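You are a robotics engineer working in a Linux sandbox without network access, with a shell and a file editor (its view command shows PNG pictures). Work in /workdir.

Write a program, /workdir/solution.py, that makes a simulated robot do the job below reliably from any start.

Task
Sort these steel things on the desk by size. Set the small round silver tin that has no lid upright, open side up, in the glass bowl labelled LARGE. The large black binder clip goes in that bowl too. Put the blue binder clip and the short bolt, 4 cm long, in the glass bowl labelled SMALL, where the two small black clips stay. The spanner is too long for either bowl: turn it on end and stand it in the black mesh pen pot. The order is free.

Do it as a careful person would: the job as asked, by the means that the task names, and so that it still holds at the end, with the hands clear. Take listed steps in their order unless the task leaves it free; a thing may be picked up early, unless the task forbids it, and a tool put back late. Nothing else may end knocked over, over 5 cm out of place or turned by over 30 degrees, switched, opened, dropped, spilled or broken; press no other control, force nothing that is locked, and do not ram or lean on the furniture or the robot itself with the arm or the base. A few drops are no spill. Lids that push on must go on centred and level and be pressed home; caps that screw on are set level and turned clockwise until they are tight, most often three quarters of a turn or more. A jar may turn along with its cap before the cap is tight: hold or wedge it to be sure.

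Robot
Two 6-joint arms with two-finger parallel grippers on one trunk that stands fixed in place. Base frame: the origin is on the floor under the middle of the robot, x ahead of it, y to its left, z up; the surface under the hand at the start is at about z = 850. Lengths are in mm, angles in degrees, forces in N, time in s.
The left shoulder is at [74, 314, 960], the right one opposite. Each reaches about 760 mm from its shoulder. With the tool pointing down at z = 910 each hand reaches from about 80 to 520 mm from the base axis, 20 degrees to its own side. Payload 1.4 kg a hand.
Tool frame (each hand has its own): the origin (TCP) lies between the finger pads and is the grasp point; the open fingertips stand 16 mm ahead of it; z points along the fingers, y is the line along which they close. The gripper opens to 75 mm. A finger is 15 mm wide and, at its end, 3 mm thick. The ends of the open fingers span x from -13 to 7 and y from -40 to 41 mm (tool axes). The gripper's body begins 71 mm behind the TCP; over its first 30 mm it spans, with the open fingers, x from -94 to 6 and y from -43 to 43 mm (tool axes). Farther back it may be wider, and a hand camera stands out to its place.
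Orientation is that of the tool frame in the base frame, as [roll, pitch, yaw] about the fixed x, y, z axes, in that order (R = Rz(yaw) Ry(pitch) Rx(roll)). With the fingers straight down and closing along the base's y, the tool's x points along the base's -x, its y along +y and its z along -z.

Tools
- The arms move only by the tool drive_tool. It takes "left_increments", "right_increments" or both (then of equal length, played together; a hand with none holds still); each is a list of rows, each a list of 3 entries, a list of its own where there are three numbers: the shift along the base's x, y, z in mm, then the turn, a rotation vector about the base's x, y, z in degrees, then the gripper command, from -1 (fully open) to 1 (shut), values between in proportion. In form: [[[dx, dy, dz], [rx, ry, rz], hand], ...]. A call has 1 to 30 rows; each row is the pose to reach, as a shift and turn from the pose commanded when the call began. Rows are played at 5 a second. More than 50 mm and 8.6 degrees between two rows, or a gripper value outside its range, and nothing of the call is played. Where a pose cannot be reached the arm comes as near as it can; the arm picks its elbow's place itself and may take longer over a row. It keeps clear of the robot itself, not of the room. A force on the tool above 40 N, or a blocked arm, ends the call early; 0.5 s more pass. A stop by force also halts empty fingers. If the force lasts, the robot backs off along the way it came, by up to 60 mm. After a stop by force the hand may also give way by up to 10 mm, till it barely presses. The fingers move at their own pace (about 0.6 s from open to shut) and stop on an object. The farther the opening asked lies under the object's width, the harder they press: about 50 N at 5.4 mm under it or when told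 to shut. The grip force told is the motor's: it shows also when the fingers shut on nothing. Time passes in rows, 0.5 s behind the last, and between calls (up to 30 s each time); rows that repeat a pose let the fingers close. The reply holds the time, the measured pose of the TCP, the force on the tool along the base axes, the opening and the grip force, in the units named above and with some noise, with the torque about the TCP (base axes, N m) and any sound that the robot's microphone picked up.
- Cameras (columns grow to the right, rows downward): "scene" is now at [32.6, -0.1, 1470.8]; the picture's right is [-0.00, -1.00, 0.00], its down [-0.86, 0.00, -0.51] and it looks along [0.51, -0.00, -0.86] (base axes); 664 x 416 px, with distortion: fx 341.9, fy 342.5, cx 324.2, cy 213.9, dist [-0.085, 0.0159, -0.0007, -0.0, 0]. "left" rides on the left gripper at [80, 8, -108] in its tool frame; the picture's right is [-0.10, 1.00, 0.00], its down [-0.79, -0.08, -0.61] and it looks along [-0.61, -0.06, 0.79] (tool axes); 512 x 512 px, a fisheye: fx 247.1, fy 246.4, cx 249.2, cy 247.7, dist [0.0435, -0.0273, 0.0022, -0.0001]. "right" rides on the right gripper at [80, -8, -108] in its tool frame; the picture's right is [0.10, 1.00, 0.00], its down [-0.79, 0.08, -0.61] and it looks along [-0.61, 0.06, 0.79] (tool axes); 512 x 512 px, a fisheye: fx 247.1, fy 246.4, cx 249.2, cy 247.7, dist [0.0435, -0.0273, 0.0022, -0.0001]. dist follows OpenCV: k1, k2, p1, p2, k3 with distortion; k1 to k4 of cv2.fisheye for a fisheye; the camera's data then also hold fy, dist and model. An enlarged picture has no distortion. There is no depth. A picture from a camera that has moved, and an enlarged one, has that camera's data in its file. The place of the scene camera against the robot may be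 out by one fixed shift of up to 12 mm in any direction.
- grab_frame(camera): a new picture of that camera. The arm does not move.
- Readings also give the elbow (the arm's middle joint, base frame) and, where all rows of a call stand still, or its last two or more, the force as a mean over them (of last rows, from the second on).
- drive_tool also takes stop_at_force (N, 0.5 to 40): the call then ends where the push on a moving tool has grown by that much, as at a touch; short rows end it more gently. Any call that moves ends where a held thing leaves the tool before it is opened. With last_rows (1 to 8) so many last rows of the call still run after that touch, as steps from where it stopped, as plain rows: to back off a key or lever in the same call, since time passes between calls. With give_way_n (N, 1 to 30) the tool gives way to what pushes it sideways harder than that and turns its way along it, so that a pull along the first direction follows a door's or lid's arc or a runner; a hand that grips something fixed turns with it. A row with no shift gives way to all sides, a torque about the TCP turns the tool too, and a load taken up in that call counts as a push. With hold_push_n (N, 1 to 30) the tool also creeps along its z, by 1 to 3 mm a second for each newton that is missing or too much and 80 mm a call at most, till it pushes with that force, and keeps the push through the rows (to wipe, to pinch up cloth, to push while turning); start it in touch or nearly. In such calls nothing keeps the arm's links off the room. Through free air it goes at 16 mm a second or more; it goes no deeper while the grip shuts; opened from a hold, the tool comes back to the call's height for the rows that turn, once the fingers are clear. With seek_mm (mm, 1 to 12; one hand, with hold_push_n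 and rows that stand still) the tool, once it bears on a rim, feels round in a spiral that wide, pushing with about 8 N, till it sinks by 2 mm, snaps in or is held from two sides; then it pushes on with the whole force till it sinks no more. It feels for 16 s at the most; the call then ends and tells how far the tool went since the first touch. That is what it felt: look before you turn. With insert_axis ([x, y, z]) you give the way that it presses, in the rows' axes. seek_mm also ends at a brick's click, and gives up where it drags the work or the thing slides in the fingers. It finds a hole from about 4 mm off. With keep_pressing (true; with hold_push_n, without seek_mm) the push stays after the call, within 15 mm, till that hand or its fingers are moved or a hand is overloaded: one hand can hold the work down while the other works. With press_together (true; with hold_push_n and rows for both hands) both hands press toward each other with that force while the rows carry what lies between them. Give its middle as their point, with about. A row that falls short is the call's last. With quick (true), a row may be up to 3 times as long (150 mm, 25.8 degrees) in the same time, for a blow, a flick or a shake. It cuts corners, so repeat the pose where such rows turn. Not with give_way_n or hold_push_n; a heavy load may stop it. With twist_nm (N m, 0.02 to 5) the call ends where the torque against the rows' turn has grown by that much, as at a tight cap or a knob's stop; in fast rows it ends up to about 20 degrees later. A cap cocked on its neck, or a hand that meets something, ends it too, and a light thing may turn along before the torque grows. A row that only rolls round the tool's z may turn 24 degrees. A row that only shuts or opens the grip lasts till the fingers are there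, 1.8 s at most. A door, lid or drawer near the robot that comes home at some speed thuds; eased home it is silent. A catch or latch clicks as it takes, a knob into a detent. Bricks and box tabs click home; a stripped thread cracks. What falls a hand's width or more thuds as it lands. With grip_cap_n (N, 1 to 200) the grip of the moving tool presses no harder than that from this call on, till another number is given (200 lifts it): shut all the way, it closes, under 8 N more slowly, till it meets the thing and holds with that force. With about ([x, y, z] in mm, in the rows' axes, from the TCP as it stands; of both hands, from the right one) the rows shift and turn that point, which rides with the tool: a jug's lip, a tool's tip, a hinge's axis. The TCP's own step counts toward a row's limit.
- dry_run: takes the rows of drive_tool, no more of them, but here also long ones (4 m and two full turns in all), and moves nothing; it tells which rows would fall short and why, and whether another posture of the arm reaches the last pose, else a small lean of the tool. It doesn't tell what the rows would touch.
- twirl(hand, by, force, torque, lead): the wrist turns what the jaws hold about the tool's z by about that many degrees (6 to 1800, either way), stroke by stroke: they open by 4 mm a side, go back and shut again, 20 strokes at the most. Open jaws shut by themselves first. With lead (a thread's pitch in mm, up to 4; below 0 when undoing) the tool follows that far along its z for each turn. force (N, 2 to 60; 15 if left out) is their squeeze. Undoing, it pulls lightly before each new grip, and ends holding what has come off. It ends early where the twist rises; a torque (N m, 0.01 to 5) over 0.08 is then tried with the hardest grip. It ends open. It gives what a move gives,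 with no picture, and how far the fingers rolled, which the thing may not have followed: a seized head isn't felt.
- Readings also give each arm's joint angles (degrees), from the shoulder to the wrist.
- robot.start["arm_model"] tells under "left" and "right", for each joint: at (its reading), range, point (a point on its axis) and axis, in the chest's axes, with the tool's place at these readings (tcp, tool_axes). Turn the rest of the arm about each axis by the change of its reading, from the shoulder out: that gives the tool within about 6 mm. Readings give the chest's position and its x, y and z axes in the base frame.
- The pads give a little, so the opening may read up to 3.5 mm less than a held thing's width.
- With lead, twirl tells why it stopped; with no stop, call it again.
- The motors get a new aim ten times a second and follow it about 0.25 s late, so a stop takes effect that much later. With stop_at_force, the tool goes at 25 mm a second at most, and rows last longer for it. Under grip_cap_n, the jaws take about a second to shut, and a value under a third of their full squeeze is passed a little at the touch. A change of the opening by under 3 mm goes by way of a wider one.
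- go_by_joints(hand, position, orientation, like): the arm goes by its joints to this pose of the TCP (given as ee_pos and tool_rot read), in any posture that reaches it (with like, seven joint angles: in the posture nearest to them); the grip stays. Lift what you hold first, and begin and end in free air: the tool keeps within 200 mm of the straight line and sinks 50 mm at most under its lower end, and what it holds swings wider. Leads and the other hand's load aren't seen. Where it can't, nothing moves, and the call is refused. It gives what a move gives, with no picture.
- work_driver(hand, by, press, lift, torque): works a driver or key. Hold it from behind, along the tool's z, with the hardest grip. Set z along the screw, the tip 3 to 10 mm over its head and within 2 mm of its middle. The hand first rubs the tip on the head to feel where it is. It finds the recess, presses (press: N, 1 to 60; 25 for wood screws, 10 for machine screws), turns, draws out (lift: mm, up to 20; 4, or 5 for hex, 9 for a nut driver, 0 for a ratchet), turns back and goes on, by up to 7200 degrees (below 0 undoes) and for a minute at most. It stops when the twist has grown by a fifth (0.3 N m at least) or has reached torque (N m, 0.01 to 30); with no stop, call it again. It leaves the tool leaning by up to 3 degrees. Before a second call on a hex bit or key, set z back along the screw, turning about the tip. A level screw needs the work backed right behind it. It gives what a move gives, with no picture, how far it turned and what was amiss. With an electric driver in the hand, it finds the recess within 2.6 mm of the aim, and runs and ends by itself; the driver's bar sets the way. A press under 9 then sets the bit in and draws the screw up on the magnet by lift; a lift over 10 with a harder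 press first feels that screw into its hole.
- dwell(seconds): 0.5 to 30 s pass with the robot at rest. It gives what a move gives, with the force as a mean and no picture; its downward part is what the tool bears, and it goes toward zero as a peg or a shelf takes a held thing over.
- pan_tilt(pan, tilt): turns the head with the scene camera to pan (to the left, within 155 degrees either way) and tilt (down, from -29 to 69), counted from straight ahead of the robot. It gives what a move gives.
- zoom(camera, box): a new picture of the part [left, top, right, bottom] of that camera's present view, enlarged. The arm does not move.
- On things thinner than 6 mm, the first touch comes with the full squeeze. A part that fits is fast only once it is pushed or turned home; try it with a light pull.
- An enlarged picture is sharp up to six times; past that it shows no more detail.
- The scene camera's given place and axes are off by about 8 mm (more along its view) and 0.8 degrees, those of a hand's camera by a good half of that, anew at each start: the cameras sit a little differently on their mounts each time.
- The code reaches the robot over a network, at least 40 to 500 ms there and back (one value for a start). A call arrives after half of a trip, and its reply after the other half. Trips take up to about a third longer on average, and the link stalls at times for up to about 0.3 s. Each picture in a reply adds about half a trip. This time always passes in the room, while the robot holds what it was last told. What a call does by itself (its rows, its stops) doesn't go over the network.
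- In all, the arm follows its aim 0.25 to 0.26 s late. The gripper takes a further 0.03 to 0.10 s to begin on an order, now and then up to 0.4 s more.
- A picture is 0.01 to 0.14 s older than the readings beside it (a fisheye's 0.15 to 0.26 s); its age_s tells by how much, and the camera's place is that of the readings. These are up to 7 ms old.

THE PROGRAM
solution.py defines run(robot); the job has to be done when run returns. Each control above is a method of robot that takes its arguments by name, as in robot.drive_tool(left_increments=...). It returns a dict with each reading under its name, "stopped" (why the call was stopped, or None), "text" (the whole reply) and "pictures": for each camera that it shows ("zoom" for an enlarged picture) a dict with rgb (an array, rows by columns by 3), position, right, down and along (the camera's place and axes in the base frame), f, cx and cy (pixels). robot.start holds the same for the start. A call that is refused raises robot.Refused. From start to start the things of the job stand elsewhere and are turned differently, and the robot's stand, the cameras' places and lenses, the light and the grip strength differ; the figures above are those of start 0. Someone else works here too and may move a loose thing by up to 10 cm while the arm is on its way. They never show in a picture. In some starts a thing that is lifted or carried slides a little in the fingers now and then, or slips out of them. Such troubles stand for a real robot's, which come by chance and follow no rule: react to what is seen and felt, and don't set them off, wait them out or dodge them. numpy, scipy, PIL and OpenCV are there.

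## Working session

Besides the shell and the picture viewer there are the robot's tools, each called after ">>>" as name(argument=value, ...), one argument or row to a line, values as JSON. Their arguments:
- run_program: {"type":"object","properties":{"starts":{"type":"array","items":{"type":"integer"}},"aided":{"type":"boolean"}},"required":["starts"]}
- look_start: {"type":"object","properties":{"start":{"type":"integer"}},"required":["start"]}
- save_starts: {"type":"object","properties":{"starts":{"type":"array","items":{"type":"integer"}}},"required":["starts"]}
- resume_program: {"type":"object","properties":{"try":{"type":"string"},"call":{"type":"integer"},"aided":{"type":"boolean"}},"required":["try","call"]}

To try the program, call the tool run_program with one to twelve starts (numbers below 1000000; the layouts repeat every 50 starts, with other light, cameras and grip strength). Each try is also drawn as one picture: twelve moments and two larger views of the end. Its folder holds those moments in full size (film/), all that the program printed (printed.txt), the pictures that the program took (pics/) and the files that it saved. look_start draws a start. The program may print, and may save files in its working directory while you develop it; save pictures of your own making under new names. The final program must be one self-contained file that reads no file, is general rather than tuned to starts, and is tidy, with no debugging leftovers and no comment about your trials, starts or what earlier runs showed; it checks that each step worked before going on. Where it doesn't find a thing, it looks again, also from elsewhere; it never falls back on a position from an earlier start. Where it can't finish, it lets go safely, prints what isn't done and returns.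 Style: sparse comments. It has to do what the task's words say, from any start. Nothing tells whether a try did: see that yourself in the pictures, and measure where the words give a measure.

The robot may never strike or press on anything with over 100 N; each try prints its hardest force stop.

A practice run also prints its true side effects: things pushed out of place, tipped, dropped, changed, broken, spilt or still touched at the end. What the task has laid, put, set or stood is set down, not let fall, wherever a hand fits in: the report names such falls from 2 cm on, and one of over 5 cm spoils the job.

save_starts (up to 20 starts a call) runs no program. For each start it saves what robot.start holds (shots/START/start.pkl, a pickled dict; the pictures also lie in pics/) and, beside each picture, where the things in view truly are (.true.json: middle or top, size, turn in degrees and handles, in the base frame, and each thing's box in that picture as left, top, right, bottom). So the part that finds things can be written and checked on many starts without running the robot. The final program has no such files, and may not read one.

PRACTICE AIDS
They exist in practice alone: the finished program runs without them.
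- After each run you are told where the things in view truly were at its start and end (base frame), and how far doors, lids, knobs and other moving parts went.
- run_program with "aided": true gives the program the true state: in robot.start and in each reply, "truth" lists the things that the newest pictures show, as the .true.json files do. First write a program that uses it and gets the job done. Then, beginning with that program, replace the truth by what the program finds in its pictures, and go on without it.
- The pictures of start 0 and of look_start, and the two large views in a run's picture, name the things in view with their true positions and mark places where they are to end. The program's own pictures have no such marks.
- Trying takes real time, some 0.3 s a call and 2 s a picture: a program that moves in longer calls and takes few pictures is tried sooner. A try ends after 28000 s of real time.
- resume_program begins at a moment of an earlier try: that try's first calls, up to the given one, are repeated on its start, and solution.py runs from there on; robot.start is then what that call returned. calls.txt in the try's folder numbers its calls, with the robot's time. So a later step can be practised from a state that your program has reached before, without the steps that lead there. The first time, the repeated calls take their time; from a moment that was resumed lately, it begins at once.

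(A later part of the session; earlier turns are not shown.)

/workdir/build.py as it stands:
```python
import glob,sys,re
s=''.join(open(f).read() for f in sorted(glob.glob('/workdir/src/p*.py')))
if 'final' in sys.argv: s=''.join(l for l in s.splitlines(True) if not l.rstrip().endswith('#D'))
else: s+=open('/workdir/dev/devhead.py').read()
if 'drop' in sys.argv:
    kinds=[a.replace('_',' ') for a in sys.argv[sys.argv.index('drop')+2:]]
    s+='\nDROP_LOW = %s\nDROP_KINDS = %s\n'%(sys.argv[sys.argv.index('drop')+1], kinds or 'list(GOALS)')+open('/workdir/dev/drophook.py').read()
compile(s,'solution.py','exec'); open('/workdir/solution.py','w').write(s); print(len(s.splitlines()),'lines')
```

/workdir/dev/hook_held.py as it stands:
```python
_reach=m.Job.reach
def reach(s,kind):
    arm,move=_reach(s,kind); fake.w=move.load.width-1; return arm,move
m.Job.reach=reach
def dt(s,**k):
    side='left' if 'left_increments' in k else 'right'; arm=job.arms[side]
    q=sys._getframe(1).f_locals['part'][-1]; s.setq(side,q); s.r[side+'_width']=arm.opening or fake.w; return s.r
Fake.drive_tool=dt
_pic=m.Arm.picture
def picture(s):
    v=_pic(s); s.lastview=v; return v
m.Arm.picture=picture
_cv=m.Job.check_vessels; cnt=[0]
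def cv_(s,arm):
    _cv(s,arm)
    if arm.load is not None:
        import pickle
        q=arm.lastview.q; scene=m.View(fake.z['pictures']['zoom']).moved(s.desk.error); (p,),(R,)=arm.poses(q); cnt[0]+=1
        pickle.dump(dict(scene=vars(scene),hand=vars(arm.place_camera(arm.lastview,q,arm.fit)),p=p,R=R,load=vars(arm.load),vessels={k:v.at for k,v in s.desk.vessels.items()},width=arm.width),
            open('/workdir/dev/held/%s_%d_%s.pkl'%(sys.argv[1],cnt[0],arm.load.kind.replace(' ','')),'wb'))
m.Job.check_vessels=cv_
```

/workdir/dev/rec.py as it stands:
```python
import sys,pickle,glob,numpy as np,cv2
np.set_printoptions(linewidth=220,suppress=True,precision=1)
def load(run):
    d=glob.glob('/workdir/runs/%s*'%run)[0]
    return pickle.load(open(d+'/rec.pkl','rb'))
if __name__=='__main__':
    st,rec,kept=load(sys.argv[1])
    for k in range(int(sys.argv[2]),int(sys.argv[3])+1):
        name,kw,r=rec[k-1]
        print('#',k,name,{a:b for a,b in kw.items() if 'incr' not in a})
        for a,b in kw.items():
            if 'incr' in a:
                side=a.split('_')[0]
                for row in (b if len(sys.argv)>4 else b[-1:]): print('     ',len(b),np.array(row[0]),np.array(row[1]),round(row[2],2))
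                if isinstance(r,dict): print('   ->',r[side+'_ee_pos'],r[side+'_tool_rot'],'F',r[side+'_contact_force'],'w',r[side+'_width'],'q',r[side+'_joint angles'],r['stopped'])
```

```bash
cd /workdir; cat src/p4_arm.py
```

```text
# ---------------------------------------------------------------- the arms

# joint zeros (6), base shift (3), camera shift (3) and turn (3), give of four joints per N m
SPREAD = np.array([1.2, 1, 1, 4, 2, 4, 15, 12, 8, 5, 5, 5, 0.6, 0.6, 0.6, 0.08, 0.1, 0.3, 0.6])
TYPICAL = np.concatenate([np.zeros(15), [0.1, 0.15, 0.4, 0.8]])
LINK_MASSES = (1.5, 1.0, 0.45, 0.4, 0.75)
HOME = np.array([0.0, 27.0, 93.0, 60.0, 90.0, 0.0])
CRUISE = 112
MARGIN = 1.5
# the arm does not follow its aim well with the elbow or the wrist nearly in line
SINGULAR = np.array([[0, 0], [0, 0], [29, 0], [0, 0], [10, -10], [0, 0]])


def retreat(R):
    """The shifts by which the hand leaves a standing thing."""
    return np.array([up * UP - back * R[..., 2] for back, up in ((10, 4), (20, 9), (30, 16), (36, 30), (40, 55))])


class Arm:
    """One arm. Poses are true poses on the map; joint angles are as the motors read them."""

    def __init__(self, robot, side, desk):
        self.robot, self.side, self.desk = robot, side, desk
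        self.sign = 1 if side == "left" else -1
        self.chain = Chain(robot.start["arm_model"][side], np.array(robot.start["chest position"]))
        tcp, _, pivots, axes = self.chain.forward(HOME)
        self.levers = jacobian(tcp, pivots, axes, 0.0)[0]
        self.read(robot.start)
        self.aim, self.opening, self.load, self.parked = self.q, STROKE, None, False
        camera, (p, R) = View(robot.start["pictures"][side]), self.reported
        self.mount = R.T @ (camera.eye - p), R.T @ camera.axes
        self.fit, self.sightings, self.tips, self.calibrated = TYPICAL.copy(), [], None, False

    def read(self, reply):
        self.reported = (np.array(reply[f"{self.side}_ee_pos"]),
                         Rotation.from_euler("xyz", reply[f"{self.side}_tool_rot"], degrees=True).as_matrix())
        self.q = self.chain.inverse(*self.reported, np.array(reply[f"{self.side}_joint angles"])[JOINTS])[0][0]
        self.width = reply[f"{self.side}_width"]

    # kinematics

    def offsets(self, q, fit):
        """How far the joints truly stand from their readings.

        Their zeros are off, which turns the hand; the shift that this would give at home is taken out of the readings.
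        """
        tcp, tool, pivots, axes = self.chain.forward(q)
        centres = [(pivots[:, 1] + pivots[:, 2]) / 2, (pivots[:, 2] + pivots[:, 3]) / 2, pivots[:, 3], pivots[:, 4],
                   (pivots[:, 5] + tcp) / 2 - 20 * tool[:, :, 0]]
        torque = np.zeros((len(tcp), 6))
        for link, (mass, centre) in enumerate(zip(LINK_MASSES, centres), 2):
            moment = np.cross(centre[:, None] - pivots[:, :link], -UP) * mass * 9.81e-3
            torque[:, :link] += (moment * axes[:, :link]).sum(2)
        return fit[:6] - joint_step(jacobian(tcp, pivots, axes), fit[:6] @ self.levers) + torque * np.pad(fit[15:], 1)

    def bounds(self, q):
        """The true joint angles, and the readings between which both they and the readings keep off their limits."""
        offsets = self.offsets(q, self.fit)
        read, true = (self.chain.limits + SINGULAR).T, (self.chain.limits + 0.7 * SINGULAR).T
        low, high = np.maximum(read[0], true[0] - offsets), np.minimum(read[1], true[1] - offsets)
        return q + offsets, low + MARGIN, high - MARGIN

    def poses(self, q, fit=None):
        fit = self.fit if fit is None else fit
        p, R = self.chain.forward(q + self.offsets(q, fit))[:2]
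        return p + fit[6:9], R

    def pose(self):
        return [part[0] for part in self.poses(self.q)]

    def camera_mount(self, fit):
        return self.mount[0] + fit[9:12], turn(fit[12:15]) @ self.mount[1]

    def solve(self, p, R, seed=None, weight=4.0):
        """Joint angles for true poses, and how many degrees each keeps from the limits (below 0: out of reach)."""
        q, short = self.chain.inverse(p - self.fit[6:9], R, seed, self.bounds, weight)
        _, low, high = self.bounds(q)
        spare = np.minimum(q - low, high - q).min(1) + MARGIN
        return q, np.where(short < 0.5, spare, -short)

    def holding(self):
        return -5 < self.width - self.load.width < 6

    def body(self):
        points = hand_points(round(self.width))
        return points if self.load is None else np.vstack([points, self.load.points])

    def hulls(self, q):
        """The hand and its load as convex parts on the map."""
        hulls = hand_hulls(self.width) + ([] if self.load is None else self.load.hulls)
        return [carried(hull, *self.poses(q))[0] for hull in hulls]

    def outline(self):
        """The whole arm, without its load, as convex parts on the map."""
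        pivots = self.chain.forward(self.q + self.offsets(self.q, self.fit))[2][0] + self.fit[6:9]
        girth = block(*[(-42, 42)] * 3)
        links = [np.vstack([a + girth, b + girth]) for a, b in zip(pivots[1:-1], pivots[2:])]
        return links + [carried(hull, *self.pose()) for hull in (CAMERA_HULL, *hand_hulls(self.width))]

    # motion

    def play(self, path, **options):
        """Sends joint aims as rows."""
        self.parked = False
        path = np.clip(np.atleast_2d(path), *(self.chain.limits + 0.9 * SINGULAR + [0.5, -0.5]).T)
        for first in range(0, len(path), 28):
            part = path[first:first + 28]
            p, R = self.chain.forward(np.vstack([self.aim, part]))[:2]
            rows = [[(p[k] - p[0]).tolist(), turn_between(R[k], R[0]).tolist(), 1 - 2 * self.opening / STROKE]
                    for k in range(1, len(p))]
            reply = self.robot.drive_tool(**{f"{self.side}_increments": rows}, **options)
            self.read(reply)
            self.aim = self.q if reply["stopped"] else part[-1]
            if reply["stopped"]:
                raise Setback(f"the {self.side} arm stopped: {reply['stopped']}")
            if any("out of reach" in key for key in reply) and np.linalg.norm(self.reported[0] - p[-1]) > 25:
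                self.follow(self.q, 0.5)
                raise Setback(f"the {self.side} arm fell short of its aim")

    def follow(self, path, pace=1.0):
        """Moves the aim through a joint path at an even speed, easing in and out."""
        path = np.vstack([self.aim, path])
        path = np.vstack([np.linspace(a, b, int(np.abs(b - a).max()) + 2)[1:] for a, b in zip(path[:-1], path[1:])])
        path = np.vstack([self.aim, path])
        p, R = self.chain.forward(path)[:2]
        lengths = np.maximum.reduce([np.linalg.norm(np.diff(p, axis=0), axis=1) / 36,
                                     np.abs(np.diff(path, axis=0)).max(1) / 7,
                                     np.linalg.norm(turn_between(R[1:], R[:-1]), axis=1) / 7])
        clock = np.append(0, np.cumsum(lengths + 1e-9)) / pace
        count = int(clock[-1] + 0.5) + 1 + 2 * (clock[-1] > 2)
        speed = np.minimum(np.minimum(np.arange(count), np.arange(count)[::-1]) * 0.3 + 0.4, 1)
        moments = np.cumsum(speed) / speed.sum() * clock[-1]
        self.play(np.column_stack([np.interp(moments, clock, joint) for joint in path.T]))

    def column(self, q, top):
        """The joint path straight up from a posture; where a joint runs out, the hand leans."""
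        p, R = (part[0] for part in self.poses(q))
        heights = np.arange(top - p[2], 0, -15)[::-1]
        if not len(heights):
            return q[None]
        return np.vstack([q, self.solve(p + heights[:, None] * UP, R, q, 0.3)[0]])

    def rise(self, height, pace=0.5):
        self.follow(self.column(self.q, self.pose()[0][2] + height), pace)

    def climb(self, top):
        """Rises straight up out of a tight place, in steps that are corrected sideways."""
        p, R = self.pose()
        for step in (6, 10, 14):
            self.steer(np.append(p[:2], min(self.pose()[0][2] + step, top)), R)
        self.rise(max(top - self.pose()[0][2], 0.0))

    def back_off(self):
        """Draws the open fingers back and up from a thing that stands between them."""
        p, R = self.pose()
        self.follow(self.solve(p + retreat(R), R, self.q, 1.0)[0] + self.aim - self.q, 0.3)

    def route(self, goal):
        """Up, across and down, no higher than it takes to stay well clear of everything."""
        ends, body, ways = self.poses(np.array([self.q, goal]))[0][:, 2], self.body(), []
        least = CRUISE if self.load is None and np.abs(goal - self.q).max() > 12 else 30
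        for top in (0, *(ends.max() + np.array([0, 20, 40, 65, 90, 120, 160, 200, 250]))):
            up, down = self.column(self.q, top), self.column(goal, top)[::-1]
            across = np.linspace(up[-1], down[0], int(np.abs(down[0] - up[-1]).max() / 1.5) + 2)
            points = carried(body, *self.poses(across))
            gap = min(clearance(points, self.desk.obstacles()).min(), points[..., 2].min() - DESK - least + 22)
            ways.append((gap, (up, across, down)))
            if gap > 22:
                break
        gap, way = max(ways, key=lambda way: way[0])
        if gap < 10:
            raise Setback(f"the {self.side} arm found no free way")
        return way

    def travel(self, goal):
        up, across, down = self.route(goal)
        pace = 1.0 if self.load is None else 0.7
        if len(up) > 1:
            self.follow(up, 0.7 * pace)
        self.follow(across, pace)
        if len(down) > 1:
            self.follow(down + (self.aim - self.q) / 2, 0.6 * pace)

    def descend(self, goal):
        down = self.column(goal, self.pose()[0][2])[::-1]
        self.follow(down + (self.aim - self.q) / 2, 0.5)

    def steer(self, p, R):
        """Moves the aim by what the hand still lacks of a pose."""
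        self.follow(self.aim + self.solve(p, R, self.q, 0.5)[0] - self.q, 0.4)

    def settle(self, p, R):
        """Brings the hand over a point; its height matters little."""
        for _ in range(5):
            at = self.pose()[0]
            if np.linalg.norm((p - at)[:2]) < 1.5:
                break
            self.steer(np.append(p[:2], at[2]), R)
        if np.linalg.norm((p - self.pose()[0])[:2]) > 6:
            raise Setback(f"the {self.side} hand could not be brought over its aim")

    def lower(self, p, R, feel=0.0):
        """Sinks straight down to a pose, and on by feel, unless the hand meets something; tells how far above it stays.

        Friction lets the aim run ahead of the hand, so a halt well above the pose has to last to count as a touch.
        """
        stalled, slack = 0.0, 14.0
        for _ in range(70):
            height = self.pose()[0][2] - p[2]
            lag = self.pose()[0][2] - self.poses(self.aim)[0][0, 2]
            landed = stalled > 3.5 + 4 * max(height - 1, 0) and lag > feel - 1
            blocked = stalled > 6 and lag > slack + 6
            if landed or blocked or height + feel < 0.8:
                break
            step = min(np.clip(0.6 * (height - 6), 2, 15), max(height + feel, 1.2), 15 if stalled < 1 else 3)
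            self.steer(p + (height - step) * UP, R)
            sunk = height - (self.pose()[0][2] - p[2])
            if sunk > 0.4 * step:
                stalled, slack = 0.0, max(slack, lag)
            else:
                stalled += step - sunk
            note("   lower", round(step, 1), round(sunk, 1), round(lag, 1), (self.pose()[0] - p).round(1), turn_between(self.pose()[1], R).round(1), level=2)  #D
        at, axes = self.pose()
        self.follow(self.solve(at - (1.5 + 0.7 * feel) * UP, axes, self.q, 0.5)[0])
        return self.pose()[0][2] - p[2]

    def sweep(self, stroke):
        """Slides the fingertips just over the desk, and back a little."""
        p, R = self.pose()
        for part in (*np.linspace(0, 1, 9), 0.85):
            self.steer(p + 1.5 * UP + part * stroke, R)

    def open(self, opening):
        if self.opening != opening:
            self.opening = opening
            self.play(self.aim)

    def shut(self, force):
        self.opening = 0.0
        self.play([self.aim] * 4, grip_cap_n=force)

    def park(self):
        if self.parked:
            return
        if not self.desk.vessels:
            self.rise(max(0.0, DESK + 170 - self.pose()[0][2]), 0.8)
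        goal = self.solve(np.array([272, 512 * self.sign, DESK + 170]), attitude(45 * self.sign, 15))[0][0]
        self.travel(goal)
        self.parked = True

    # sight

    def place_camera(self, view, q, fit):
        (p,), (R,) = self.poses(q, fit)
        eye, axes = self.camera_mount(fit)
        other = copy.copy(view)
        other.eye, other.axes = p + R @ eye, R @ axes
        return other

    def picture(self):
        """A picture of the hand camera at its best known place, with the hand masked out."""
        self.read(self.robot.dwell(seconds=0.5))
        view = View(self.robot.grab_frame(camera=self.side)["pictures"][self.side])
        R = view.axes @ self.mount[1].T
        q = self.chain.inverse(view.eye - R @ self.mount[0], R, self.q)[0][0]
        view = self.place_camera(view, q, self.fit)
        view.hide(self.hulls(q), 8 if self.calibrated else 16)
        view.q = q
        return view

    def look(self):
        """A picture registered on the map; each one that fits refines the arm's calibration."""
        view, atlas = self.picture(), self.desk.atlas
        placed, information, quality = atlas.register(view) if len(self.sightings) > 1 else (view, None, 0.0)
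        if quality < 0.5 and len(self.sightings) < 4:
            errors = combinations((-4.5, 0, 4.5, 9), (-9, -4.5, 0, 4.5, 9)).T / (1 + len(self.sightings))
            fits = [self.fit + np.pad([bend, 0, twist], (3, 13)) for bend, twist in errors]
            for guess in atlas.locate([self.place_camera(view, view.q, fit) for fit in fits])[:4]:
                result = atlas.register(guess)
                if result[2] > quality:
                    placed, information, quality = result
                if quality > 0.55:
                    break
        note("  look", self.side, round(quality, 2), (placed.eye - view.eye).round(1), turn_between(placed.axes, view.axes).round(1))  #D
        odd = self.calibrated and np.linalg.norm(turn_between(placed.axes, view.axes)) > 3
        if quality < 0.45 or (odd and quality < 0.7):
            return view
        spread = 4 * np.linalg.inv(information) + np.diag([0.5] * 3 + [0.15] * 3) ** 2
        self.sightings.append((view.q, placed.eye, placed.axes, np.linalg.cholesky(np.linalg.inv(spread)).T))
        self.refit()
        fitted = self.place_camera(view, view.q, self.fit)
        lever = self.poses(view.q)[0][0] - fitted.eye
        rest = placed.eye - fitted.eye + (placed.axes @ fitted.axes.T - np.eye(3)) @ lever
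        effect = np.hstack([np.eye(3), np.radians(np.cross(np.eye(3), lever)).T])
        doubt = 4 * effect @ np.linalg.inv(information) @ effect.T
        taken = np.clip(np.linalg.solve(np.eye(3) + 1.6 * doubt, rest), -4, 4)
        self.fit[6:9] += taken
        note("  rest", rest.round(1), taken.round(1), level=2)  #D
        # what is measured in the picture has to be right for the hand, even where the map is in doubt
        return placed.moved(np.pad(taken - rest, (0, 3)))

    def refit(self):
        q, eyes, axes, weights = (np.array(part) for part in zip(*self.sightings))
        weights[-1] *= 1.5

        def misfit(x):
            fit = TYPICAL + x * SPREAD
            (p, R), (eye, mount) = self.poses(q, fit), self.camera_mount(fit)
            errors = np.hstack([p + R @ eye - eyes, turn_between(R @ mount, axes)])
            parts = [(weights @ errors[..., None]).ravel(), x]
            if self.tips is not None:
                view, pixels, points = self.tips
                view.eye, view.axes = eye, mount
                parts.append((view.project(points) - pixels).ravel() / 1.5)
            return np.concatenate(parts)

        result = least_squares(misfit, (self.fit - TYPICAL) / SPREAD, loss="soft_l1", f_scale=2.5)
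        self.fit = TYPICAL + result.x * SPREAD
        note("  refit", len(q), round(result.cost), self.fit.round(1), level=2)  #D

    def find_tips(self, views):
        """The fingertips are where the part that stays dark in all pictures ends."""
        view = copy.copy(views[0])
        view.eye, view.axes = self.camera_mount(self.fit)
        lightest = np.max([v.bright - np.percentile(v.bright, 80) for v in views], 0)
        points, pixels = FINGERTIP + np.outer([-1, 1], [0, self.width / 2 + 1.5, 0]), []
        for column, row in np.rint(view.project(points)).astype(int):
            window = cv2.resize(lightest[row - 25:row + 35, column - 25:column + 25], None, fx=4, fy=4)
            _, labels = cv2.connectedComponents(np.uint8(window < np.percentile(window, (4, 70)).mean()))
            cells = np.argwhere(labels == np.bincount(labels[-1], minlength=2)[1:].argmax() + 1)
            if not len(cells) or cells[0, 0] == 0:
                return
            pixels.append((cells[cells[:, 0] < cells[0, 0] + 6].mean(0)[::-1] - 1.5) / 4 + [column - 25, row - 25])
        note("  tips", (np.array(pixels) - view.project(points)).round(1).tolist())  #D
        self.tips = view, np.array(pixels), points
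        self.refit()

    def viewpoint(self, target, height, yaws=range(-140, 141, 20), margin=0.0):
        """A posture, higher than the vessels, from which the camera sees a place from as straight above as can be."""
        yaw, pitch, roll, dx, dy = combinations(yaws, (0, 12, 24, 36), (-25, 0, 25), (-180, -130, -90, -55, -25, 0),
                                                (-100, -50, 0, 50, 100))
        R, (eye, axes) = attitude(yaw, pitch, roll), self.camera_mount(self.fit)
        offset = np.column_stack([dx, dy, np.full_like(dx, height)])
        p = target + offset - R @ eye
        sight = np.einsum("nij,ni->nj", R @ axes, -unit(offset))
        cost = np.hypot(dx, dy) + 0.4 * np.abs(roll) + 300 * np.maximum(np.abs(sight[:, 0]) - 0.4, 0)
        cost += 400 * np.maximum(np.abs(sight[:, 1] + 0.42) - 0.12, 0)
        for batch in np.array_split(np.argsort(cost), len(cost) // 150):
            q, spare = self.solve(p[batch], R[batch])
            points = carried(self.body(), p[batch] - margin * UP, R[batch])
            high = points[..., 2].min(1) > DESK + CRUISE
            good = high & (spare > 4) & (clearance(points, self.desk.obstacles()) > 12)
            if good.any():
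                return q[good.argmax()]
        return None

    def calibrate(self):
        """Looks at the desk from several postures until the arm's errors are known."""
        vessels = sorted((vessel.at for vessel in self.desk.vessels.values()), key=lambda at: -self.sign * at[1])
        near, middle, views = vessels[0], vessels[1], []
        stations = [((near + middle) / 2, 70, 260, 0), (near, 70, 250, -80), (middle, 60, 240, 70), (near, 20, 205, 0),
                    (near, 130, 205, 75), (middle, 130, 205, -40), (near, 100, 260, 30), (middle, 100, 270, 0)]
        for place, before, height, twist in stations:
            target = place - [before, 0, 0]
            ahead = target - self.chain.pivots[0]
            yaw = np.degrees(np.arctan2(ahead[1], ahead[0])) + self.sign * twist
            q = self.viewpoint(target, height, yaw + np.array([-12, 0, 12]), 0 if self.sightings else 28)
            if q is not None:
                self.travel(q)
                views.append(self.look())
            if len(self.sightings) >= 5:
                break
        if len(self.sightings) < 3:
            raise Setback(f"the {self.side} arm could not be calibrated")
        self.find_tips(views)
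        self.calibrated = True
```

```bash
cd /workdir; python3 dev/endsf.py 039_start424 039_start425 039_start426 039_start428 039_start429 039_start430; cp v/a.png v/e1.png; python3 dev/endsf.py 039_start431 039_start432 039_start433 039_start434 039_start435; cp v/a.png v/e2.png
```

```text
(no output)
```

View /workdir/v/e1.png

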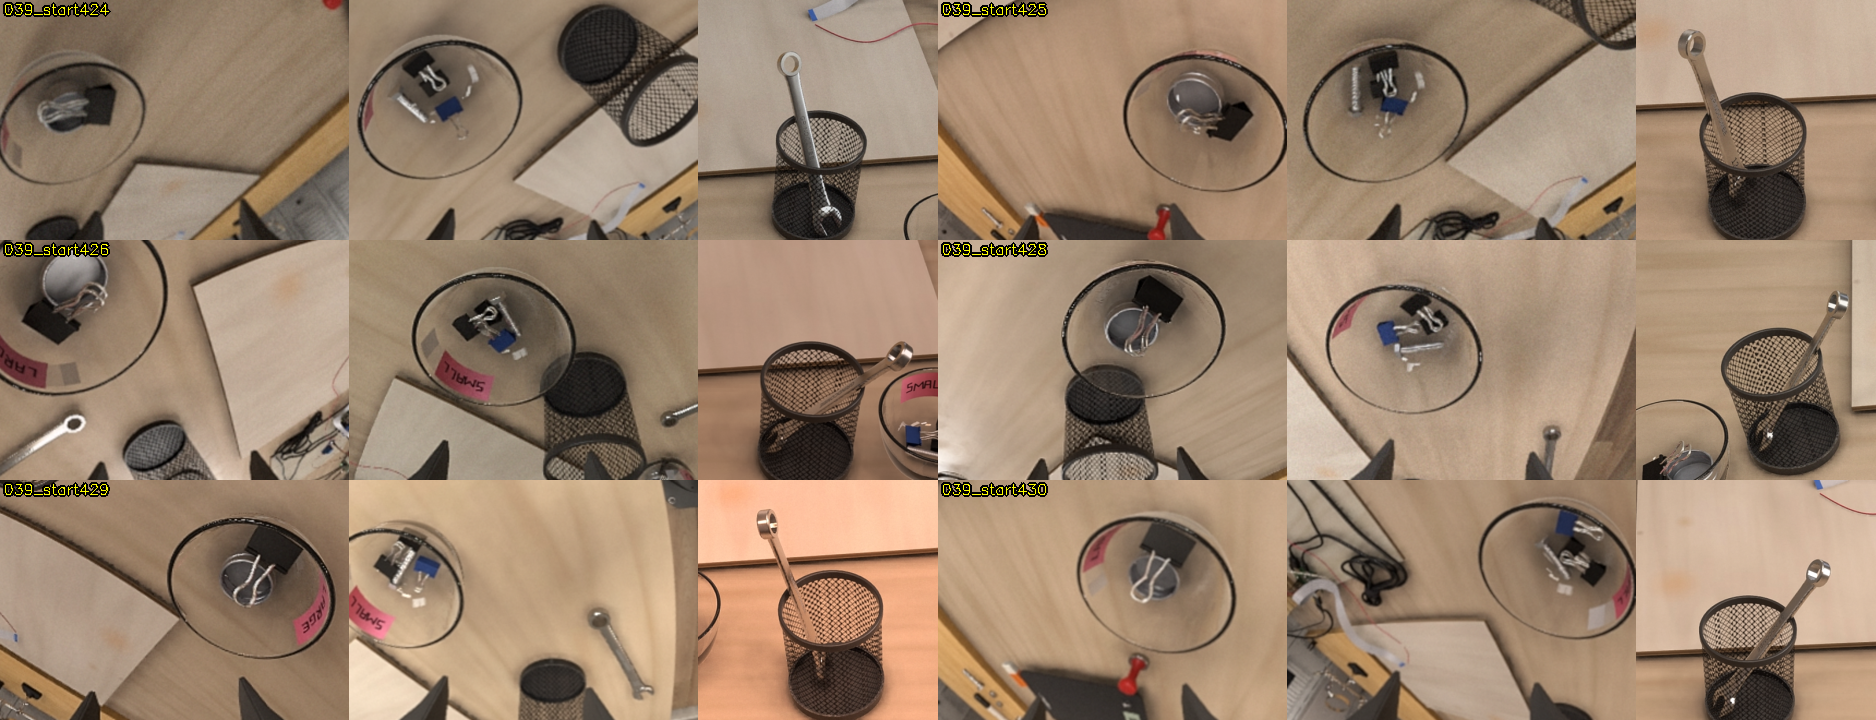

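View /workdir/v/e2.png

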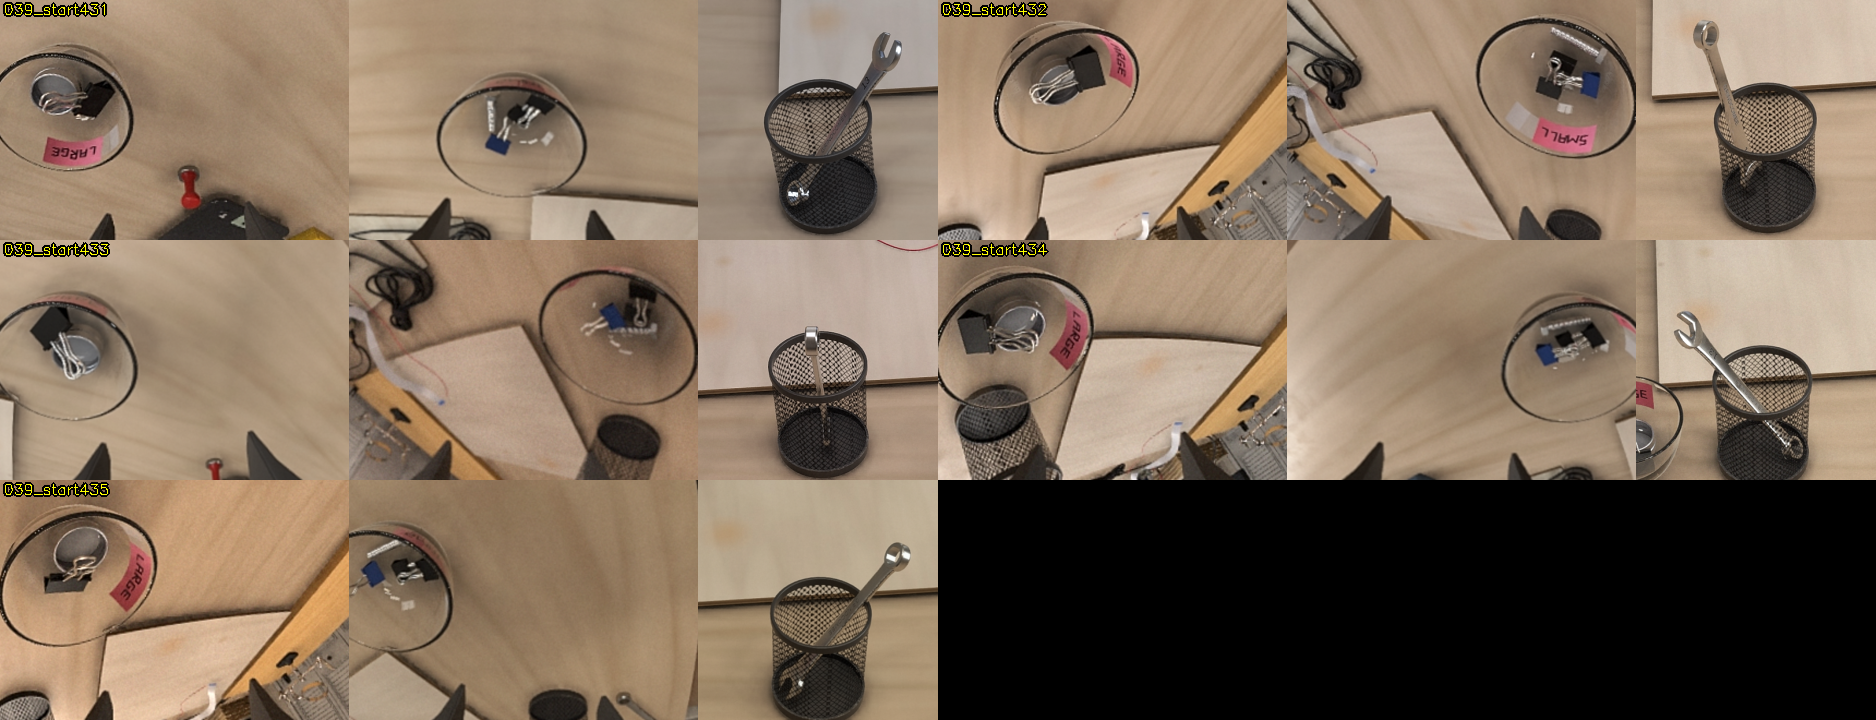

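```bash
cd /workdir; python3 build.py; time python3 dev/picreplay.py 039_start427 - 9999 hook_held.py; tail -40 /tmp/rp_039_start427/dev.txt; ls dev/held | tail -50; sed -n '340,400p' runs/039_start427/calls.txt | cut -c1-220
```

```text
1979 lines
Looking again: the bolt is not where it was.
#0    seen [1.  0.5] -0.4 0.7 1.0
#0           lower 15.0 15.0 0.0 [-0.  -0.  28.8] [ 0.2 -0.2 -0. ]
#0           lower 13.7 13.7 0.0 [ 0.   0.  15.1] [-0.  0.  0.]
#0           lower 5.5 5.5 0.0 [0.  0.  9.7] [-0.  0.  0.]
#0           lower 2.2 2.2 0.0 [0.  0.  7.5] [-0.  0.  0.]
#0           lower 2.0 2.0 0.0 [0.  0.  5.5] [-0.  0.  0.]
#0           lower 2.0 2.0 0.0 [0.  0.  3.5] [-0.  0.  0.]
#0           lower 2.0 2.0 0.0 [0.  0.  1.5] [-0.  0.  0.]
#0           lower 2.0 2.0 0.0 [ 0.   0.  -0.5] [-0.  0.  0.]
#0           lower 2.0 2.0 0.0 [ 0.   0.  -2.5] [-0.  0.  0.]
#0           lower 2.0 2.0 0.0 [ 0.   0.  -4.6] [-0.  0.  0.]
#0    down -9.6 [ 0.   0.  -9.6] [-0.1  0.1  0. ]
#0    width 11.6
#0  pic 402_right.png
#0    look right 0.0 [0. 0. 0.] [0. 0. 0.]
#0    vessel left False [(np.float64(0.93), np.float64(1.0), np.float64(0.2))]
#0    vessel right True []
#0    vessel pot False [(np.float64(0.82), np.float64(0.81), np.float64(1.3))]
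#0  pic 406_right.png
#0    look right 0.0 [0. 0. 0.] [0. 0. 0.]
#0    swing 14 0.19 0.15 31
#0    rim pot [0. 0.] 0.0 0.0
#0           lower 15.0 15.0 0.0 [  0.    0.  103.3] [-0.  0.  0.]
#0           lower 15.0 15.0 0.0 [ 0.   0.  88.3] [-0.  0.  0.]
#0           lower 15.0 15.0 0.0 [ 0.   0.  73.3] [-0.  0.  0.]
#0           lower 15.0 15.0 0.0 [ 0.   0.  58.3] [-0.  0.  0.]
#0           lower 15.0 15.0 0.0 [ 0.   0.  43.3] [-0.  0.  0.]
#0           lower 15.0 15.0 0.0 [ 0.   0.  28.3] [-0.  0.  0.]
#0           lower 13.4 13.4 0.0 [ 0.   0.  14.9] [-0.  0.  0.]
#0           lower 5.3 5.3 0.0 [0.  0.  9.6] [-0.  0.  0.]
#0           lower 2.1 2.1 0.0 [0.  0.  7.4] [-0.  0.  0.]
#0           lower 2.0 2.0 0.0 [0.  0.  5.4] [-0.  0.  0.]
#0           lower 2.0 2.0 0.0 [0.  0.  3.4] [-0.  0.  0.]
#0           lower 2.0 2.0 0.0 [0.  0.  1.4] [-0.  0.  0.]
#0           lower 2.0 2.0 0.0 [ 0.   0.  -0.6] [-0.  0.  0.]
#0           lower 2.0 2.0 0.0 [ 0.   0.  -2.6] [-0.  0.  0.]
#0           lower 2.0 2.0 0.0 [ 0.   0.  -4.6] [-0.  0.  0.]
#0           lower 1.4 1.4 0.0 [ 0.  0. -6.] [-0.  0.  0.]
#0    set c4 ypr(40 87 -4) o45 gap19 -11.7 [  0.    0.  -11.7] [-0.  0.  0.] 11.6
#0    sign spanner 12314
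027_start40_1_tin.pkl
027_start40_2_largeclip.pkl
027_start40_3_blueclip.pkl
027_start40_4_bolt.pkl
027_start40_5_spanner.pkl
027_start41_1_tin.pkl
027_start41_2_largeclip.pkl
027_start41_3_blueclip.pkl
027_start41_4_bolt.pkl
027_start41_5_spanner.pkl
027_start42_1_tin.pkl
027_start42_2_largeclip.pkl
027_start42_3_blueclip.pkl
027_start42_4_bolt.pkl
027_start42_5_spanner.pkl
027_start43_1_tin.pkl
027_start43_2_largeclip.pkl
027_start43_3_blueclip.pkl
027_start43_4_bolt.pkl
027_start43_5_spanner.pkl
027_start44_1_tin.pkl
027_start44_2_largeclip.pkl
027_start44_3_blueclip.pkl
027_start44_4_bolt.pkl
027_start44_5_spanner.pkl
027_start45_1_tin.pkl
027_start45_2_largeclip.pkl
027_start45_3_blueclip.pkl
027_start45_4_bolt.pkl
027_start45_5_spanner.pkl
027_start46_1_tin.pkl
027_start46_2_largeclip.pkl
027_start46_3_blueclip.pkl
027_start46_4_bolt.pkl
027_start46_5_spanner.pkl
027_start48_1_tin.pkl
027_start48_2_largeclip.pkl
027_start48_3_blueclip.pkl
027_start48_4_bolt.pkl
027_start48_5_spanner.pkl
027_start49_1_tin.pkl
027_start49_2_largeclip.pkl
027_start49_3_blueclip.pkl
027_start49_4_bolt.pkl
027_start49_5_spanner.pkl
039_start427_1_tin.pkl
039_start427_2_largeclip.pkl
039_start427_3_blueclip.pkl
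039_start427_4_bolt.pkl
039_start427_5_spanner.pkl
340 466.3 s grab_frame
341 466.7 s zoom
342 469.1 s drive_tool
343 470.2 s dwell
344 470.2 s grab_frame
345 472.1 s drive_tool
346 473.1 s drive_tool
347 474.0 s drive_tool
348 475.1 s drive_tool
349 476.1 s drive_tool
350 476.8 s drive_tool
351 477.6 s drive_tool
352 478.3 s drive_tool
353 479.1 s drive_tool
354 479.9 s drive_tool
355 482.2 s drive_tool
356 484.6 s drive_tool
357 488.3 s drive_tool
358 493.7 s drive_tool
359 494.7 s dwell
360 494.8 s grab_frame
361 494.9 s zoom
362 495.7 s drive_tool
363 496.8 s dwell
364 496.8 s grab_frame
365 497.0 s zoom
366 498.2 s drive_tool
367 499.2 s drive_tool
368 500.2 s drive_tool
369 501.1 s drive_tool
370 502.1 s drive_tool
371 503.4 s drive_tool
372 504.4 s drive_tool
373 505.5 s drive_tool
374 506.3 s drive_tool
375 507.0 s drive_tool
376 507.8 s drive_tool
377 508.6 s drive_tool
378 509.3 s drive_tool
379 510.1 s drive_tool
380 510.9 s drive_tool
381 511.6 s drive_tool
382 512.4 s drive_tool
383 513.1 s drive_tool
384 514.1 s drive_tool
385 516.7 s drive_tool
386 518.2 s drive_tool
387 520.0 s drive_tool
388 525.0 s drive_tool
389 527.2 s drive_tool
390 527.2 s zoom
numpy/_core/fromnumeric.py:3860: RuntimeWarning: Mean of empty slice.
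  return _methods._mean(a, axis=axis, dtype=dtype,
numpy/_core/_methods.py:136: RuntimeWarning: invalid value encountered in divide
  ret = um.true_divide(

real	1m27.464s
user	1m34.331s
sys	0m0.850s
```

```bash
cd /workdir; cat src/p1_geom.py
```

```text
"""Sorts the steel things on the desk into the two glass bowls and the pen pot.

The scene camera maps the desk. Each arm is calibrated against that map with its hand camera,
grasps and set-downs are planned over a height map, and every step is checked by sight or touch.
Lengths are in mm and angles in degrees.
"""
import copy
import functools
import itertools

import cv2
import numpy as np
from scipy.ndimage import distance_transform_edt, gaussian_filter1d, map_coordinates
from scipy.optimize import least_squares
from scipy.spatial.transform import Rotation

DESK = 850.0
UP = np.array([0.0, 0.0, 1.0])
DOWNWARD = np.diag([-1.0, 1.0, -1.0])
JOINTS = [0, 1, 3, 4, 5, 6]
STROKE = 75.0
FAR = 25.0


class Setback(Exception):
    """A step did not work out; the job goes on from a new look at the desk."""


# ---------------------------------------------------------------- geometry

def unit(v):
    v = np.asarray(v, float)
    return v / (np.linalg.norm(v, axis=-1, keepdims=True) + 1e-12)


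def turn(vector):
    return Rotation.from_rotvec(np.asarray(vector, float), degrees=True).as_matrix()


def turn_between(to, start):
    return Rotation.from_matrix(to @ np.swapaxes(start, -1, -2)).as_rotvec(degrees=True)


def attitude(yaw, pitch=0.0, roll=0.0):
    """Tool axes with the fingers leaning by pitch toward the heading yaw and by roll to its left."""
    angles = np.stack(np.broadcast_arrays(yaw, roll, -np.asarray(pitch, float)), -1)
    return Rotation.from_euler("ZXY", angles, degrees=True).as_matrix() @ DOWNWARD


def carried(points, p, R):
    """Points of the tool frame in the base frame, for one pose or many."""
    return np.float32(points) @ np.float32(np.swapaxes(R, -1, -2)) + np.float32(p)[..., None, :]


def combinations(*values):
    return np.array(list(itertools.product(*values)), float).T


def circle(centre, radius, count=24):
    angle = np.arange(count) * 2 * np.pi / count
    return np.asarray(centre, float) + radius * np.stack([np.cos(angle), np.sin(angle), 0 * angle], 1)


def drum(x, y, radius, bottom, top):
    return np.vstack([circle([x, y, bottom], radius), circle([x, y, top], radius)])


def block(xs, ys, zs):
    return combinations(xs, ys, zs).T


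def along(start, end, spacing):
    count = int(np.linalg.norm(np.subtract(end, start)) / spacing) + 2
    return np.linspace(start, end, count)


def blur(image, sigma):
    return cv2.GaussianBlur(image, (0, 0), sigma)


def grow(mask, radius):
    size = 2 * int(round(radius)) + 1
    return cv2.dilate(mask.astype(np.uint8), cv2.getStructuringElement(cv2.MORPH_ELLIPSE, (size, size))) > 0


def opened(mask, size):
    return cv2.morphologyEx(mask.astype(np.uint8), cv2.MORPH_OPEN, np.ones((size, size))) > 0


def fill_hull(image, pixels, value):
    hull = cv2.convexHull(np.round(np.clip(pixels, -3000, 5000) * 16).astype(np.int32))
    cv2.fillConvexPoly(image, hull, value, shift=4)


def cast(points, eye, height=DESK):
    """Where the rays from eye through the points meet a level plane."""
    drop = np.maximum(eye[2] - points[..., 2:], 0.08 * (eye[2] - height))
    return eye + (points - eye) * (eye[2] - height) / drop


class Grid:
    """A level raster whose columns run along x and rows along y."""

    def __init__(self, low, high, step):
        self.low, self.step = np.array(low[:2], float), step
        self.shape = tuple(np.round((np.array(high[:2]) - self.low)[::-1] / step).astype(int) + 1)

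    @classmethod
    def around(cls, centre, reach, step):
        reach = np.ceil(reach / step) * step
        return cls(np.subtract(centre[:2], reach), np.add(centre[:2], reach), step)

    def points(self, height=DESK):
        x, y = (np.float32(low + self.step * np.arange(count)) for low, count in zip(self.low, self.shape[::-1]))
        return np.dstack(np.broadcast_arrays(x, y[:, None], np.float32(height)))

    def cells(self, points):
        return (points[..., :2] - self.low) / self.step

    def place(self, cell):
        return np.append(self.low + np.asarray(cell) * self.step, DESK)

    def cover(self, hulls):
        mask = np.zeros(self.shape, np.uint8)
        for points in hulls:
            fill_hull(mask, self.cells(points), 1)
        return mask > 0

    def read(self, image, points):
        cells = np.rint(self.cells(points)).astype(np.int32)
        return image[np.clip(cells[..., 1], 0, self.shape[0] - 1), np.clip(cells[..., 0], 0, self.shape[1] - 1)]


def jacobian(tcp, pivots, axes, weight=4.0):
    """How the hand shifts and turns for a degree of each joint, with a degree of turn counted as weight mm."""
    return np.concatenate([np.radians(np.cross(axes, tcp[:, None] - pivots)), weight * axes], 2)


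def joint_step(slope, error):
    return np.linalg.solve(slope @ slope.transpose(0, 2, 1) + 0.02 * np.eye(6), slope @ error[..., None])[..., 0]


def bounded_step(q, slope, error, low, high):
    """Joint angles that lessen the error; one that runs out stays at its bound, and the others make up for it."""
    step, held = joint_step(slope, error), np.zeros(q.shape, bool)
    share = 25 / np.maximum(np.abs(step).max(1, keepdims=True), 25)
    step *= share
    for _ in range(2):
        excess = np.abs(q + step - np.clip(q + step, low, high)) / (np.abs(step) + 1) * ~held
        held |= (excess > 1e-6) & (excess == excess.max(1, keepdims=True))
        step = held * (np.clip(q + step, low, high) - q)
        step += joint_step(slope * ~held[..., None], share * error - (step[:, None] @ slope)[:, 0])
    return np.clip(q + np.clip(step, -25, 25), low, high)


class Chain:
    """The nominal kinematics of one arm, for many postures at once."""

    def __init__(self, model, chest):
        self.start = np.array(model["at"])[JOINTS]
        self.limits = np.array(model["range"])[JOINTS]
        self.pivots = np.array(model["point"])[JOINTS] + chest
        self.axes = unit(np.array(model["axis"])[JOINTS])
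        self.tcp = np.array(model["tcp"]) + chest
        self.tool = Rotation.from_matrix(np.array(model["tool_axes"]).T).as_matrix()

    def forward(self, q):
        q = np.atleast_2d(q)
        rotation, shift = np.tile(np.eye(3), (len(q), 1, 1)), np.zeros((len(q), 3))
        pivots, axes = [], []
        for joint in range(6):
            pivots.append(rotation @ self.pivots[joint] + shift)
            axes.append(rotation @ self.axes[joint])
            rotation = rotation @ turn((q[:, joint] - self.start[joint])[:, None] * self.axes[joint])
            shift = pivots[-1] - rotation @ self.pivots[joint]
        return rotation @ self.tcp + shift, rotation @ self.tool, np.stack(pivots, 1), np.stack(axes, 1)

    def seed(self, p, R):
        radial = unit((p + R @ WRIST - self.pivots[0]) * [1, 1, 0])
        lean = np.degrees(np.arctan2((R[:, :, 2] * radial).sum(1), -R[:, 2, 2]))
        q = np.tile([0.0, 30.0, 75.0, 75.0, 90.0, 0.0], (len(p), 1))
        q[:, 0] = np.degrees(np.arctan2(radial[:, 1], radial[:, 0])) * self.axes[0, 2]
        q[:, 3] -= lean
        for joint, axis in ((4, 2), (5, 0)):
            _, now, _, axes = self.forward(q)
            have, want = now[:, :, axis], R[:, :, axis]
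            q[:, joint] += np.degrees(np.arctan2((np.cross(have, want) * axes[:, joint]).sum(1), (have * want).sum(1)))
        return q

    def inverse(self, p, R, seed=None, bounds=None, weight=4.0):
        """Joint readings for the poses, and how far each falls short.

        For given readings, bounds tells the true joint angles and the least and greatest readings that may be used.
        """
        p, R = np.reshape(p, (-1, 3)), np.reshape(R, (-1, 3, 3))
        count = max(len(p), len(R))
        p, R = np.broadcast_to(p, (count, 3)), np.broadcast_to(R, (count, 3, 3))
        low, high = self.limits.T
        q = np.clip(self.seed(p, R) if seed is None else np.broadcast_to(seed, (count, 6)), low, high)
        for _ in range(14):
            at, tool, pivots, axes = self.forward(q)
            slope = jacobian(at, pivots, axes, weight)
            if bounds is not None:
                angles, low, high = bounds(q)
                at, tool = self.forward(angles)[:2]
            error = np.hstack([p - at, weight * turn_between(R, tool)])
            if np.abs(error).max() < 0.02 and (np.abs(q - np.clip(q, low, high)) < 0.1).all():
                break
            q = bounded_step(q, slope, error, low, high)
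        return q, np.linalg.norm(error, axis=1)


# ---------------------------------------------------------------- shapes

WRIST = np.array([-44.0, 0.0, -166.5])
FINGERTIP = np.array([6.7, 0.0, 15.0])


def finger_section(depth, opening, side):
    """The corners of one finger's cross section, at a depth behind its tip."""
    back = np.interp(depth, [0, 53, 76], [-4, -58, -94])
    thick = np.interp(depth, [0, 25, 70], [3, 7, 27])
    rib, thin = max(back, -18), 3 + 0.12 * depth
    outline = [(7, 0), (7, thick), (rib, thick if rib > back else thin), (back, thin), (back, 0)]
    return np.array([(x, side * (opening / 2 + y), 16 - depth) for x, y in outline])


def hand_hulls(opening):
    fingers = [np.vstack([finger_section(depth, opening, side) for depth in span])
               for side in (-1, 1) for span in ((0, 25), (25, 53), (53, 80))]
    return fingers + [block((-94, 7), (-opening / 2 - 28, opening / 2 + 28), (-62, -76)),
                      block((-94, 7), (-44, 44), (-66, -92)), drum(-44, 0, 30, -90, -140)]


CAMERA_HULL = block((0, 101), (-20, 20), (-97, -129))


@functools.lru_cache(maxsize=64)
def hand_points(opening):
    """Points on the outside of the gripper, its camera and the wrist, in the tool frame."""
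    points = []
    for side, depth in itertools.product((-1, 1), (0, 4, 9, 15, 21, 27, 33, 39, 45, 51, 58, 66, 76)):
        corners = finger_section(depth, opening, side)
        points += [along(a, b, 9)[:-1] for a, b in zip(corners[:-1], corners[1:])] + [corners[-1:]]
    points.append(block(np.linspace(-94, 7, 7), np.linspace(-44, 44, 6), (-66, -92)))
    points += [circle([-44, 0, z], 34, 10) for z in (-110, -135, -160, -185)]
    points.append(block(np.linspace(-5, 70, 8), (-9, 9), (-109, -121)))
    points.append(block((69, 85, 101), (-20, 0, 20), (-97, -113, -129)))
    return np.unique(np.vstack(points).round(1), axis=0).astype(np.float32)


class Shape:
    """A thing as convex parts, in a frame on the desk whose y is the line it is gripped along."""

    def __init__(self, colour, parts, width, flank, grips, wires=(), faces=(), holes=()):
        self.colour, self.parts, self.width, self.flank, self.grips = colour, parts, width, flank, grips
        self.wires, self.faces, self.holes = wires, faces, holes
        self.height = max(part[:, 2].max() for part in parts)
        corners = [along(a, b, 5) for part in parts if len(part) == 8 for a, b in itertools.combinations(part, 2)]
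        body = np.vstack(corners + parts)
        points = np.vstack([body] + [along(a, b, 4) for wire in wires for a, b in zip(wire[:-1], wire[1:])])
        kept = np.unique(np.round(points / 4), axis=0, return_index=True)[1]
        self.points, self.solid = points[kept], kept < len(body)
        self.reach = np.linalg.norm(points[:, :2], axis=1).max()


def binder_clip(colour, scale):
    body = np.vstack([block([-10.5], (-16, 16), (0, 14)), block([11.5], (-16, 16), (3.5, 9))])
    half = np.array([(11, 5.5), (28, 2.6), (38, 6.8), (43, 4.8), (45, 0)])
    loop = np.vstack([half, half[-2::-1] * [1, -1]])
    wires = [np.column_stack([loop, np.interp(loop[:, 0], (11, 45), heights)]) * scale for heights in ((8, 7), (4, 1))]
    return Shape(colour, [body * scale], 32 * scale, 13 * scale, [-3 * scale, 3.5 * scale], wires)


def rod(start, end, radius, height):
    return drum(0, 0, radius, start, end)[:, [2, 0, 1]] + [0, 0, height]


SHAPES = {
    "tin": Shape("steel", [drum(0, 0, 20, 0, 19)], 40, 19, [0], faces=[circle([0, 0, 19], 19.3)]),
    "large clip": binder_clip("dark", 1.0),
    "blue clip": binder_clip("blue", 0.6),
    "bolt": Shape("steel", [rod(-21, -15.5, 6.4, 6)] + [rod(x, x + 12, 3.6, 5) for x in (-15.5, -3.5, 8.5)],
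                  7.2, 8, [0, 5]),
    "spanner": Shape("steel", [drum(-76.5, 0, 10.3, 0, 9), block((-68, 36), (-6.3, 6.3), (2, 6.5)),
                               np.vstack([block([36], (-6.4, 6.4), (2, 6.5)), block([61], (-8.6, 8.6), (2, 6.5))]),
                               drum(73, 0, 14.3, 1, 7)], 12.6, 7, [-48, -40, 36, 44],
                     holes=[drum(-76.5, 0, 6, 5, 9), block((67, 90), (-6, 6), (1, 7))]),
}

# rim: radius, height above the desk, and the width of the dark line it draws
RIMS = {"bowl": (51.05, 54.5, 3.0), "pot": (38.5, 94.5, 4.5)}
# radius against height of the surface that is met from above
PROFILES = {"bowl": ([0, 22, 30, 37, 43, 47, 49, 49.5, 53], [6, 6, 7.5, 12, 20, 31, 43, 56, 56]),
            "wall": ([0, 40, 43, 47, 49, 49.5, 53], [-1, -1, 20, 31, 43, 56, 56]),
            "pot": ([0, 35, 35.5, 41], [3, 3, 98, 98]),
            "tin": ([0, 20], [19, 19]),
            "filled pot": ([0, 58], [172, 172])}


def gap_table(radii, heights):
    """Signed distance to a round thing over height and radius, in steps of half a millimetre."""
    solid = np.arange(0, 200, 0.5)[:, None] < np.interp(np.arange(0, 85, 0.5), radii, heights, right=-1)
    return np.float32(distance_transform_edt(~solid) - distance_transform_edt(solid)) / 2


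GAPS = {kind: gap_table(*profile) for kind, profile in PROFILES.items()}


class Thing:
    def __init__(self, kind, at, yaw=0.0, score=0.0):
        self.kind, self.at, self.yaw, self.score, self.seen = kind, np.array(at, float), yaw, score, 0.0
        if kind in PROFILES:
            self.reach, self.height = (values[-1] for values in PROFILES[kind])
        else:
            self.reach, self.height = SHAPES[kind].reach, SHAPES[kind].height

    def placed(self, points):
        return points @ turn(self.yaw * UP).T + self.at

    def hulls(self):
        if self.kind not in SHAPES:
            return [np.vstack([circle(self.at, min(self.reach, 45)), circle(self.at + self.height * UP, self.reach)])]
        shape = SHAPES[self.kind]
        return [self.placed(part) for part in (*shape.parts, *shape.wires)]

    def gap(self, points):
        """How far the points are from the thing and from the space under it."""
        local = (points - self.at) @ turn(self.yaw * UP)
        if self.kind in GAPS:
            table = GAPS[self.kind]
            row = np.clip(2 * local[:, 2] + 0.5, 0, len(table) - 1)
            column = np.minimum(2 * np.hypot(local[:, 0], local[:, 1]) + 0.5, table.shape[1] - 1)
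            return table[row.astype(int), column.astype(int)]
        shape, gap = SHAPES[self.kind], np.inf
        for part in (*shape.parts, *shape.wires):
            outside = np.maximum(part.min(0) - 50 * UP - local, local - part.max(0))
            gap = np.minimum(gap, np.linalg.norm(np.maximum(outside, 0), axis=1) + np.minimum(outside.max(1), 0))
        return gap


class Heap:
    """Things of unknown shape: the cells that they cover, and a height that they stay under."""

    def __init__(self, grid, mask, height):
        self.grid, self.height = grid, height
        self.reach = max(grid.shape) * grid.step / 2
        self.at = self.middle = grid.place(np.array(grid.shape[::-1]) / 2)
        outside, inside = (cv2.distanceTransform(np.uint8(m), cv2.DIST_L2, 5) for m in (~mask, mask))
        self.distance = (np.minimum(outside, 1e3) - inside) * grid.step

    def gap(self, points):
        beside, above = self.grid.read(self.distance, points + self.middle - self.at), points[:, 2] - DESK - self.height
        return np.hypot(np.maximum(beside, 0), np.maximum(above, 0)) + np.minimum(np.maximum(beside, above), 0)


def clearance(points, obstacles):
    """The least gap between each set of points and the obstacles, up to FAR."""
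    flat = points.reshape(-1, 3)
    gaps = np.full(len(flat), FAR, np.float32)
    for obstacle in obstacles:
        near = np.flatnonzero(flat[:, 2] < obstacle.at[2] + obstacle.height + FAR)
        for axis in (0, 1):
            near = near[np.abs(flat[near, axis] - obstacle.at[axis]) < obstacle.reach + FAR]
        gaps[near] = np.minimum(gaps[near], obstacle.gap(flat[near]))
    return gaps.reshape(points.shape[:-1]).min(-1)
```

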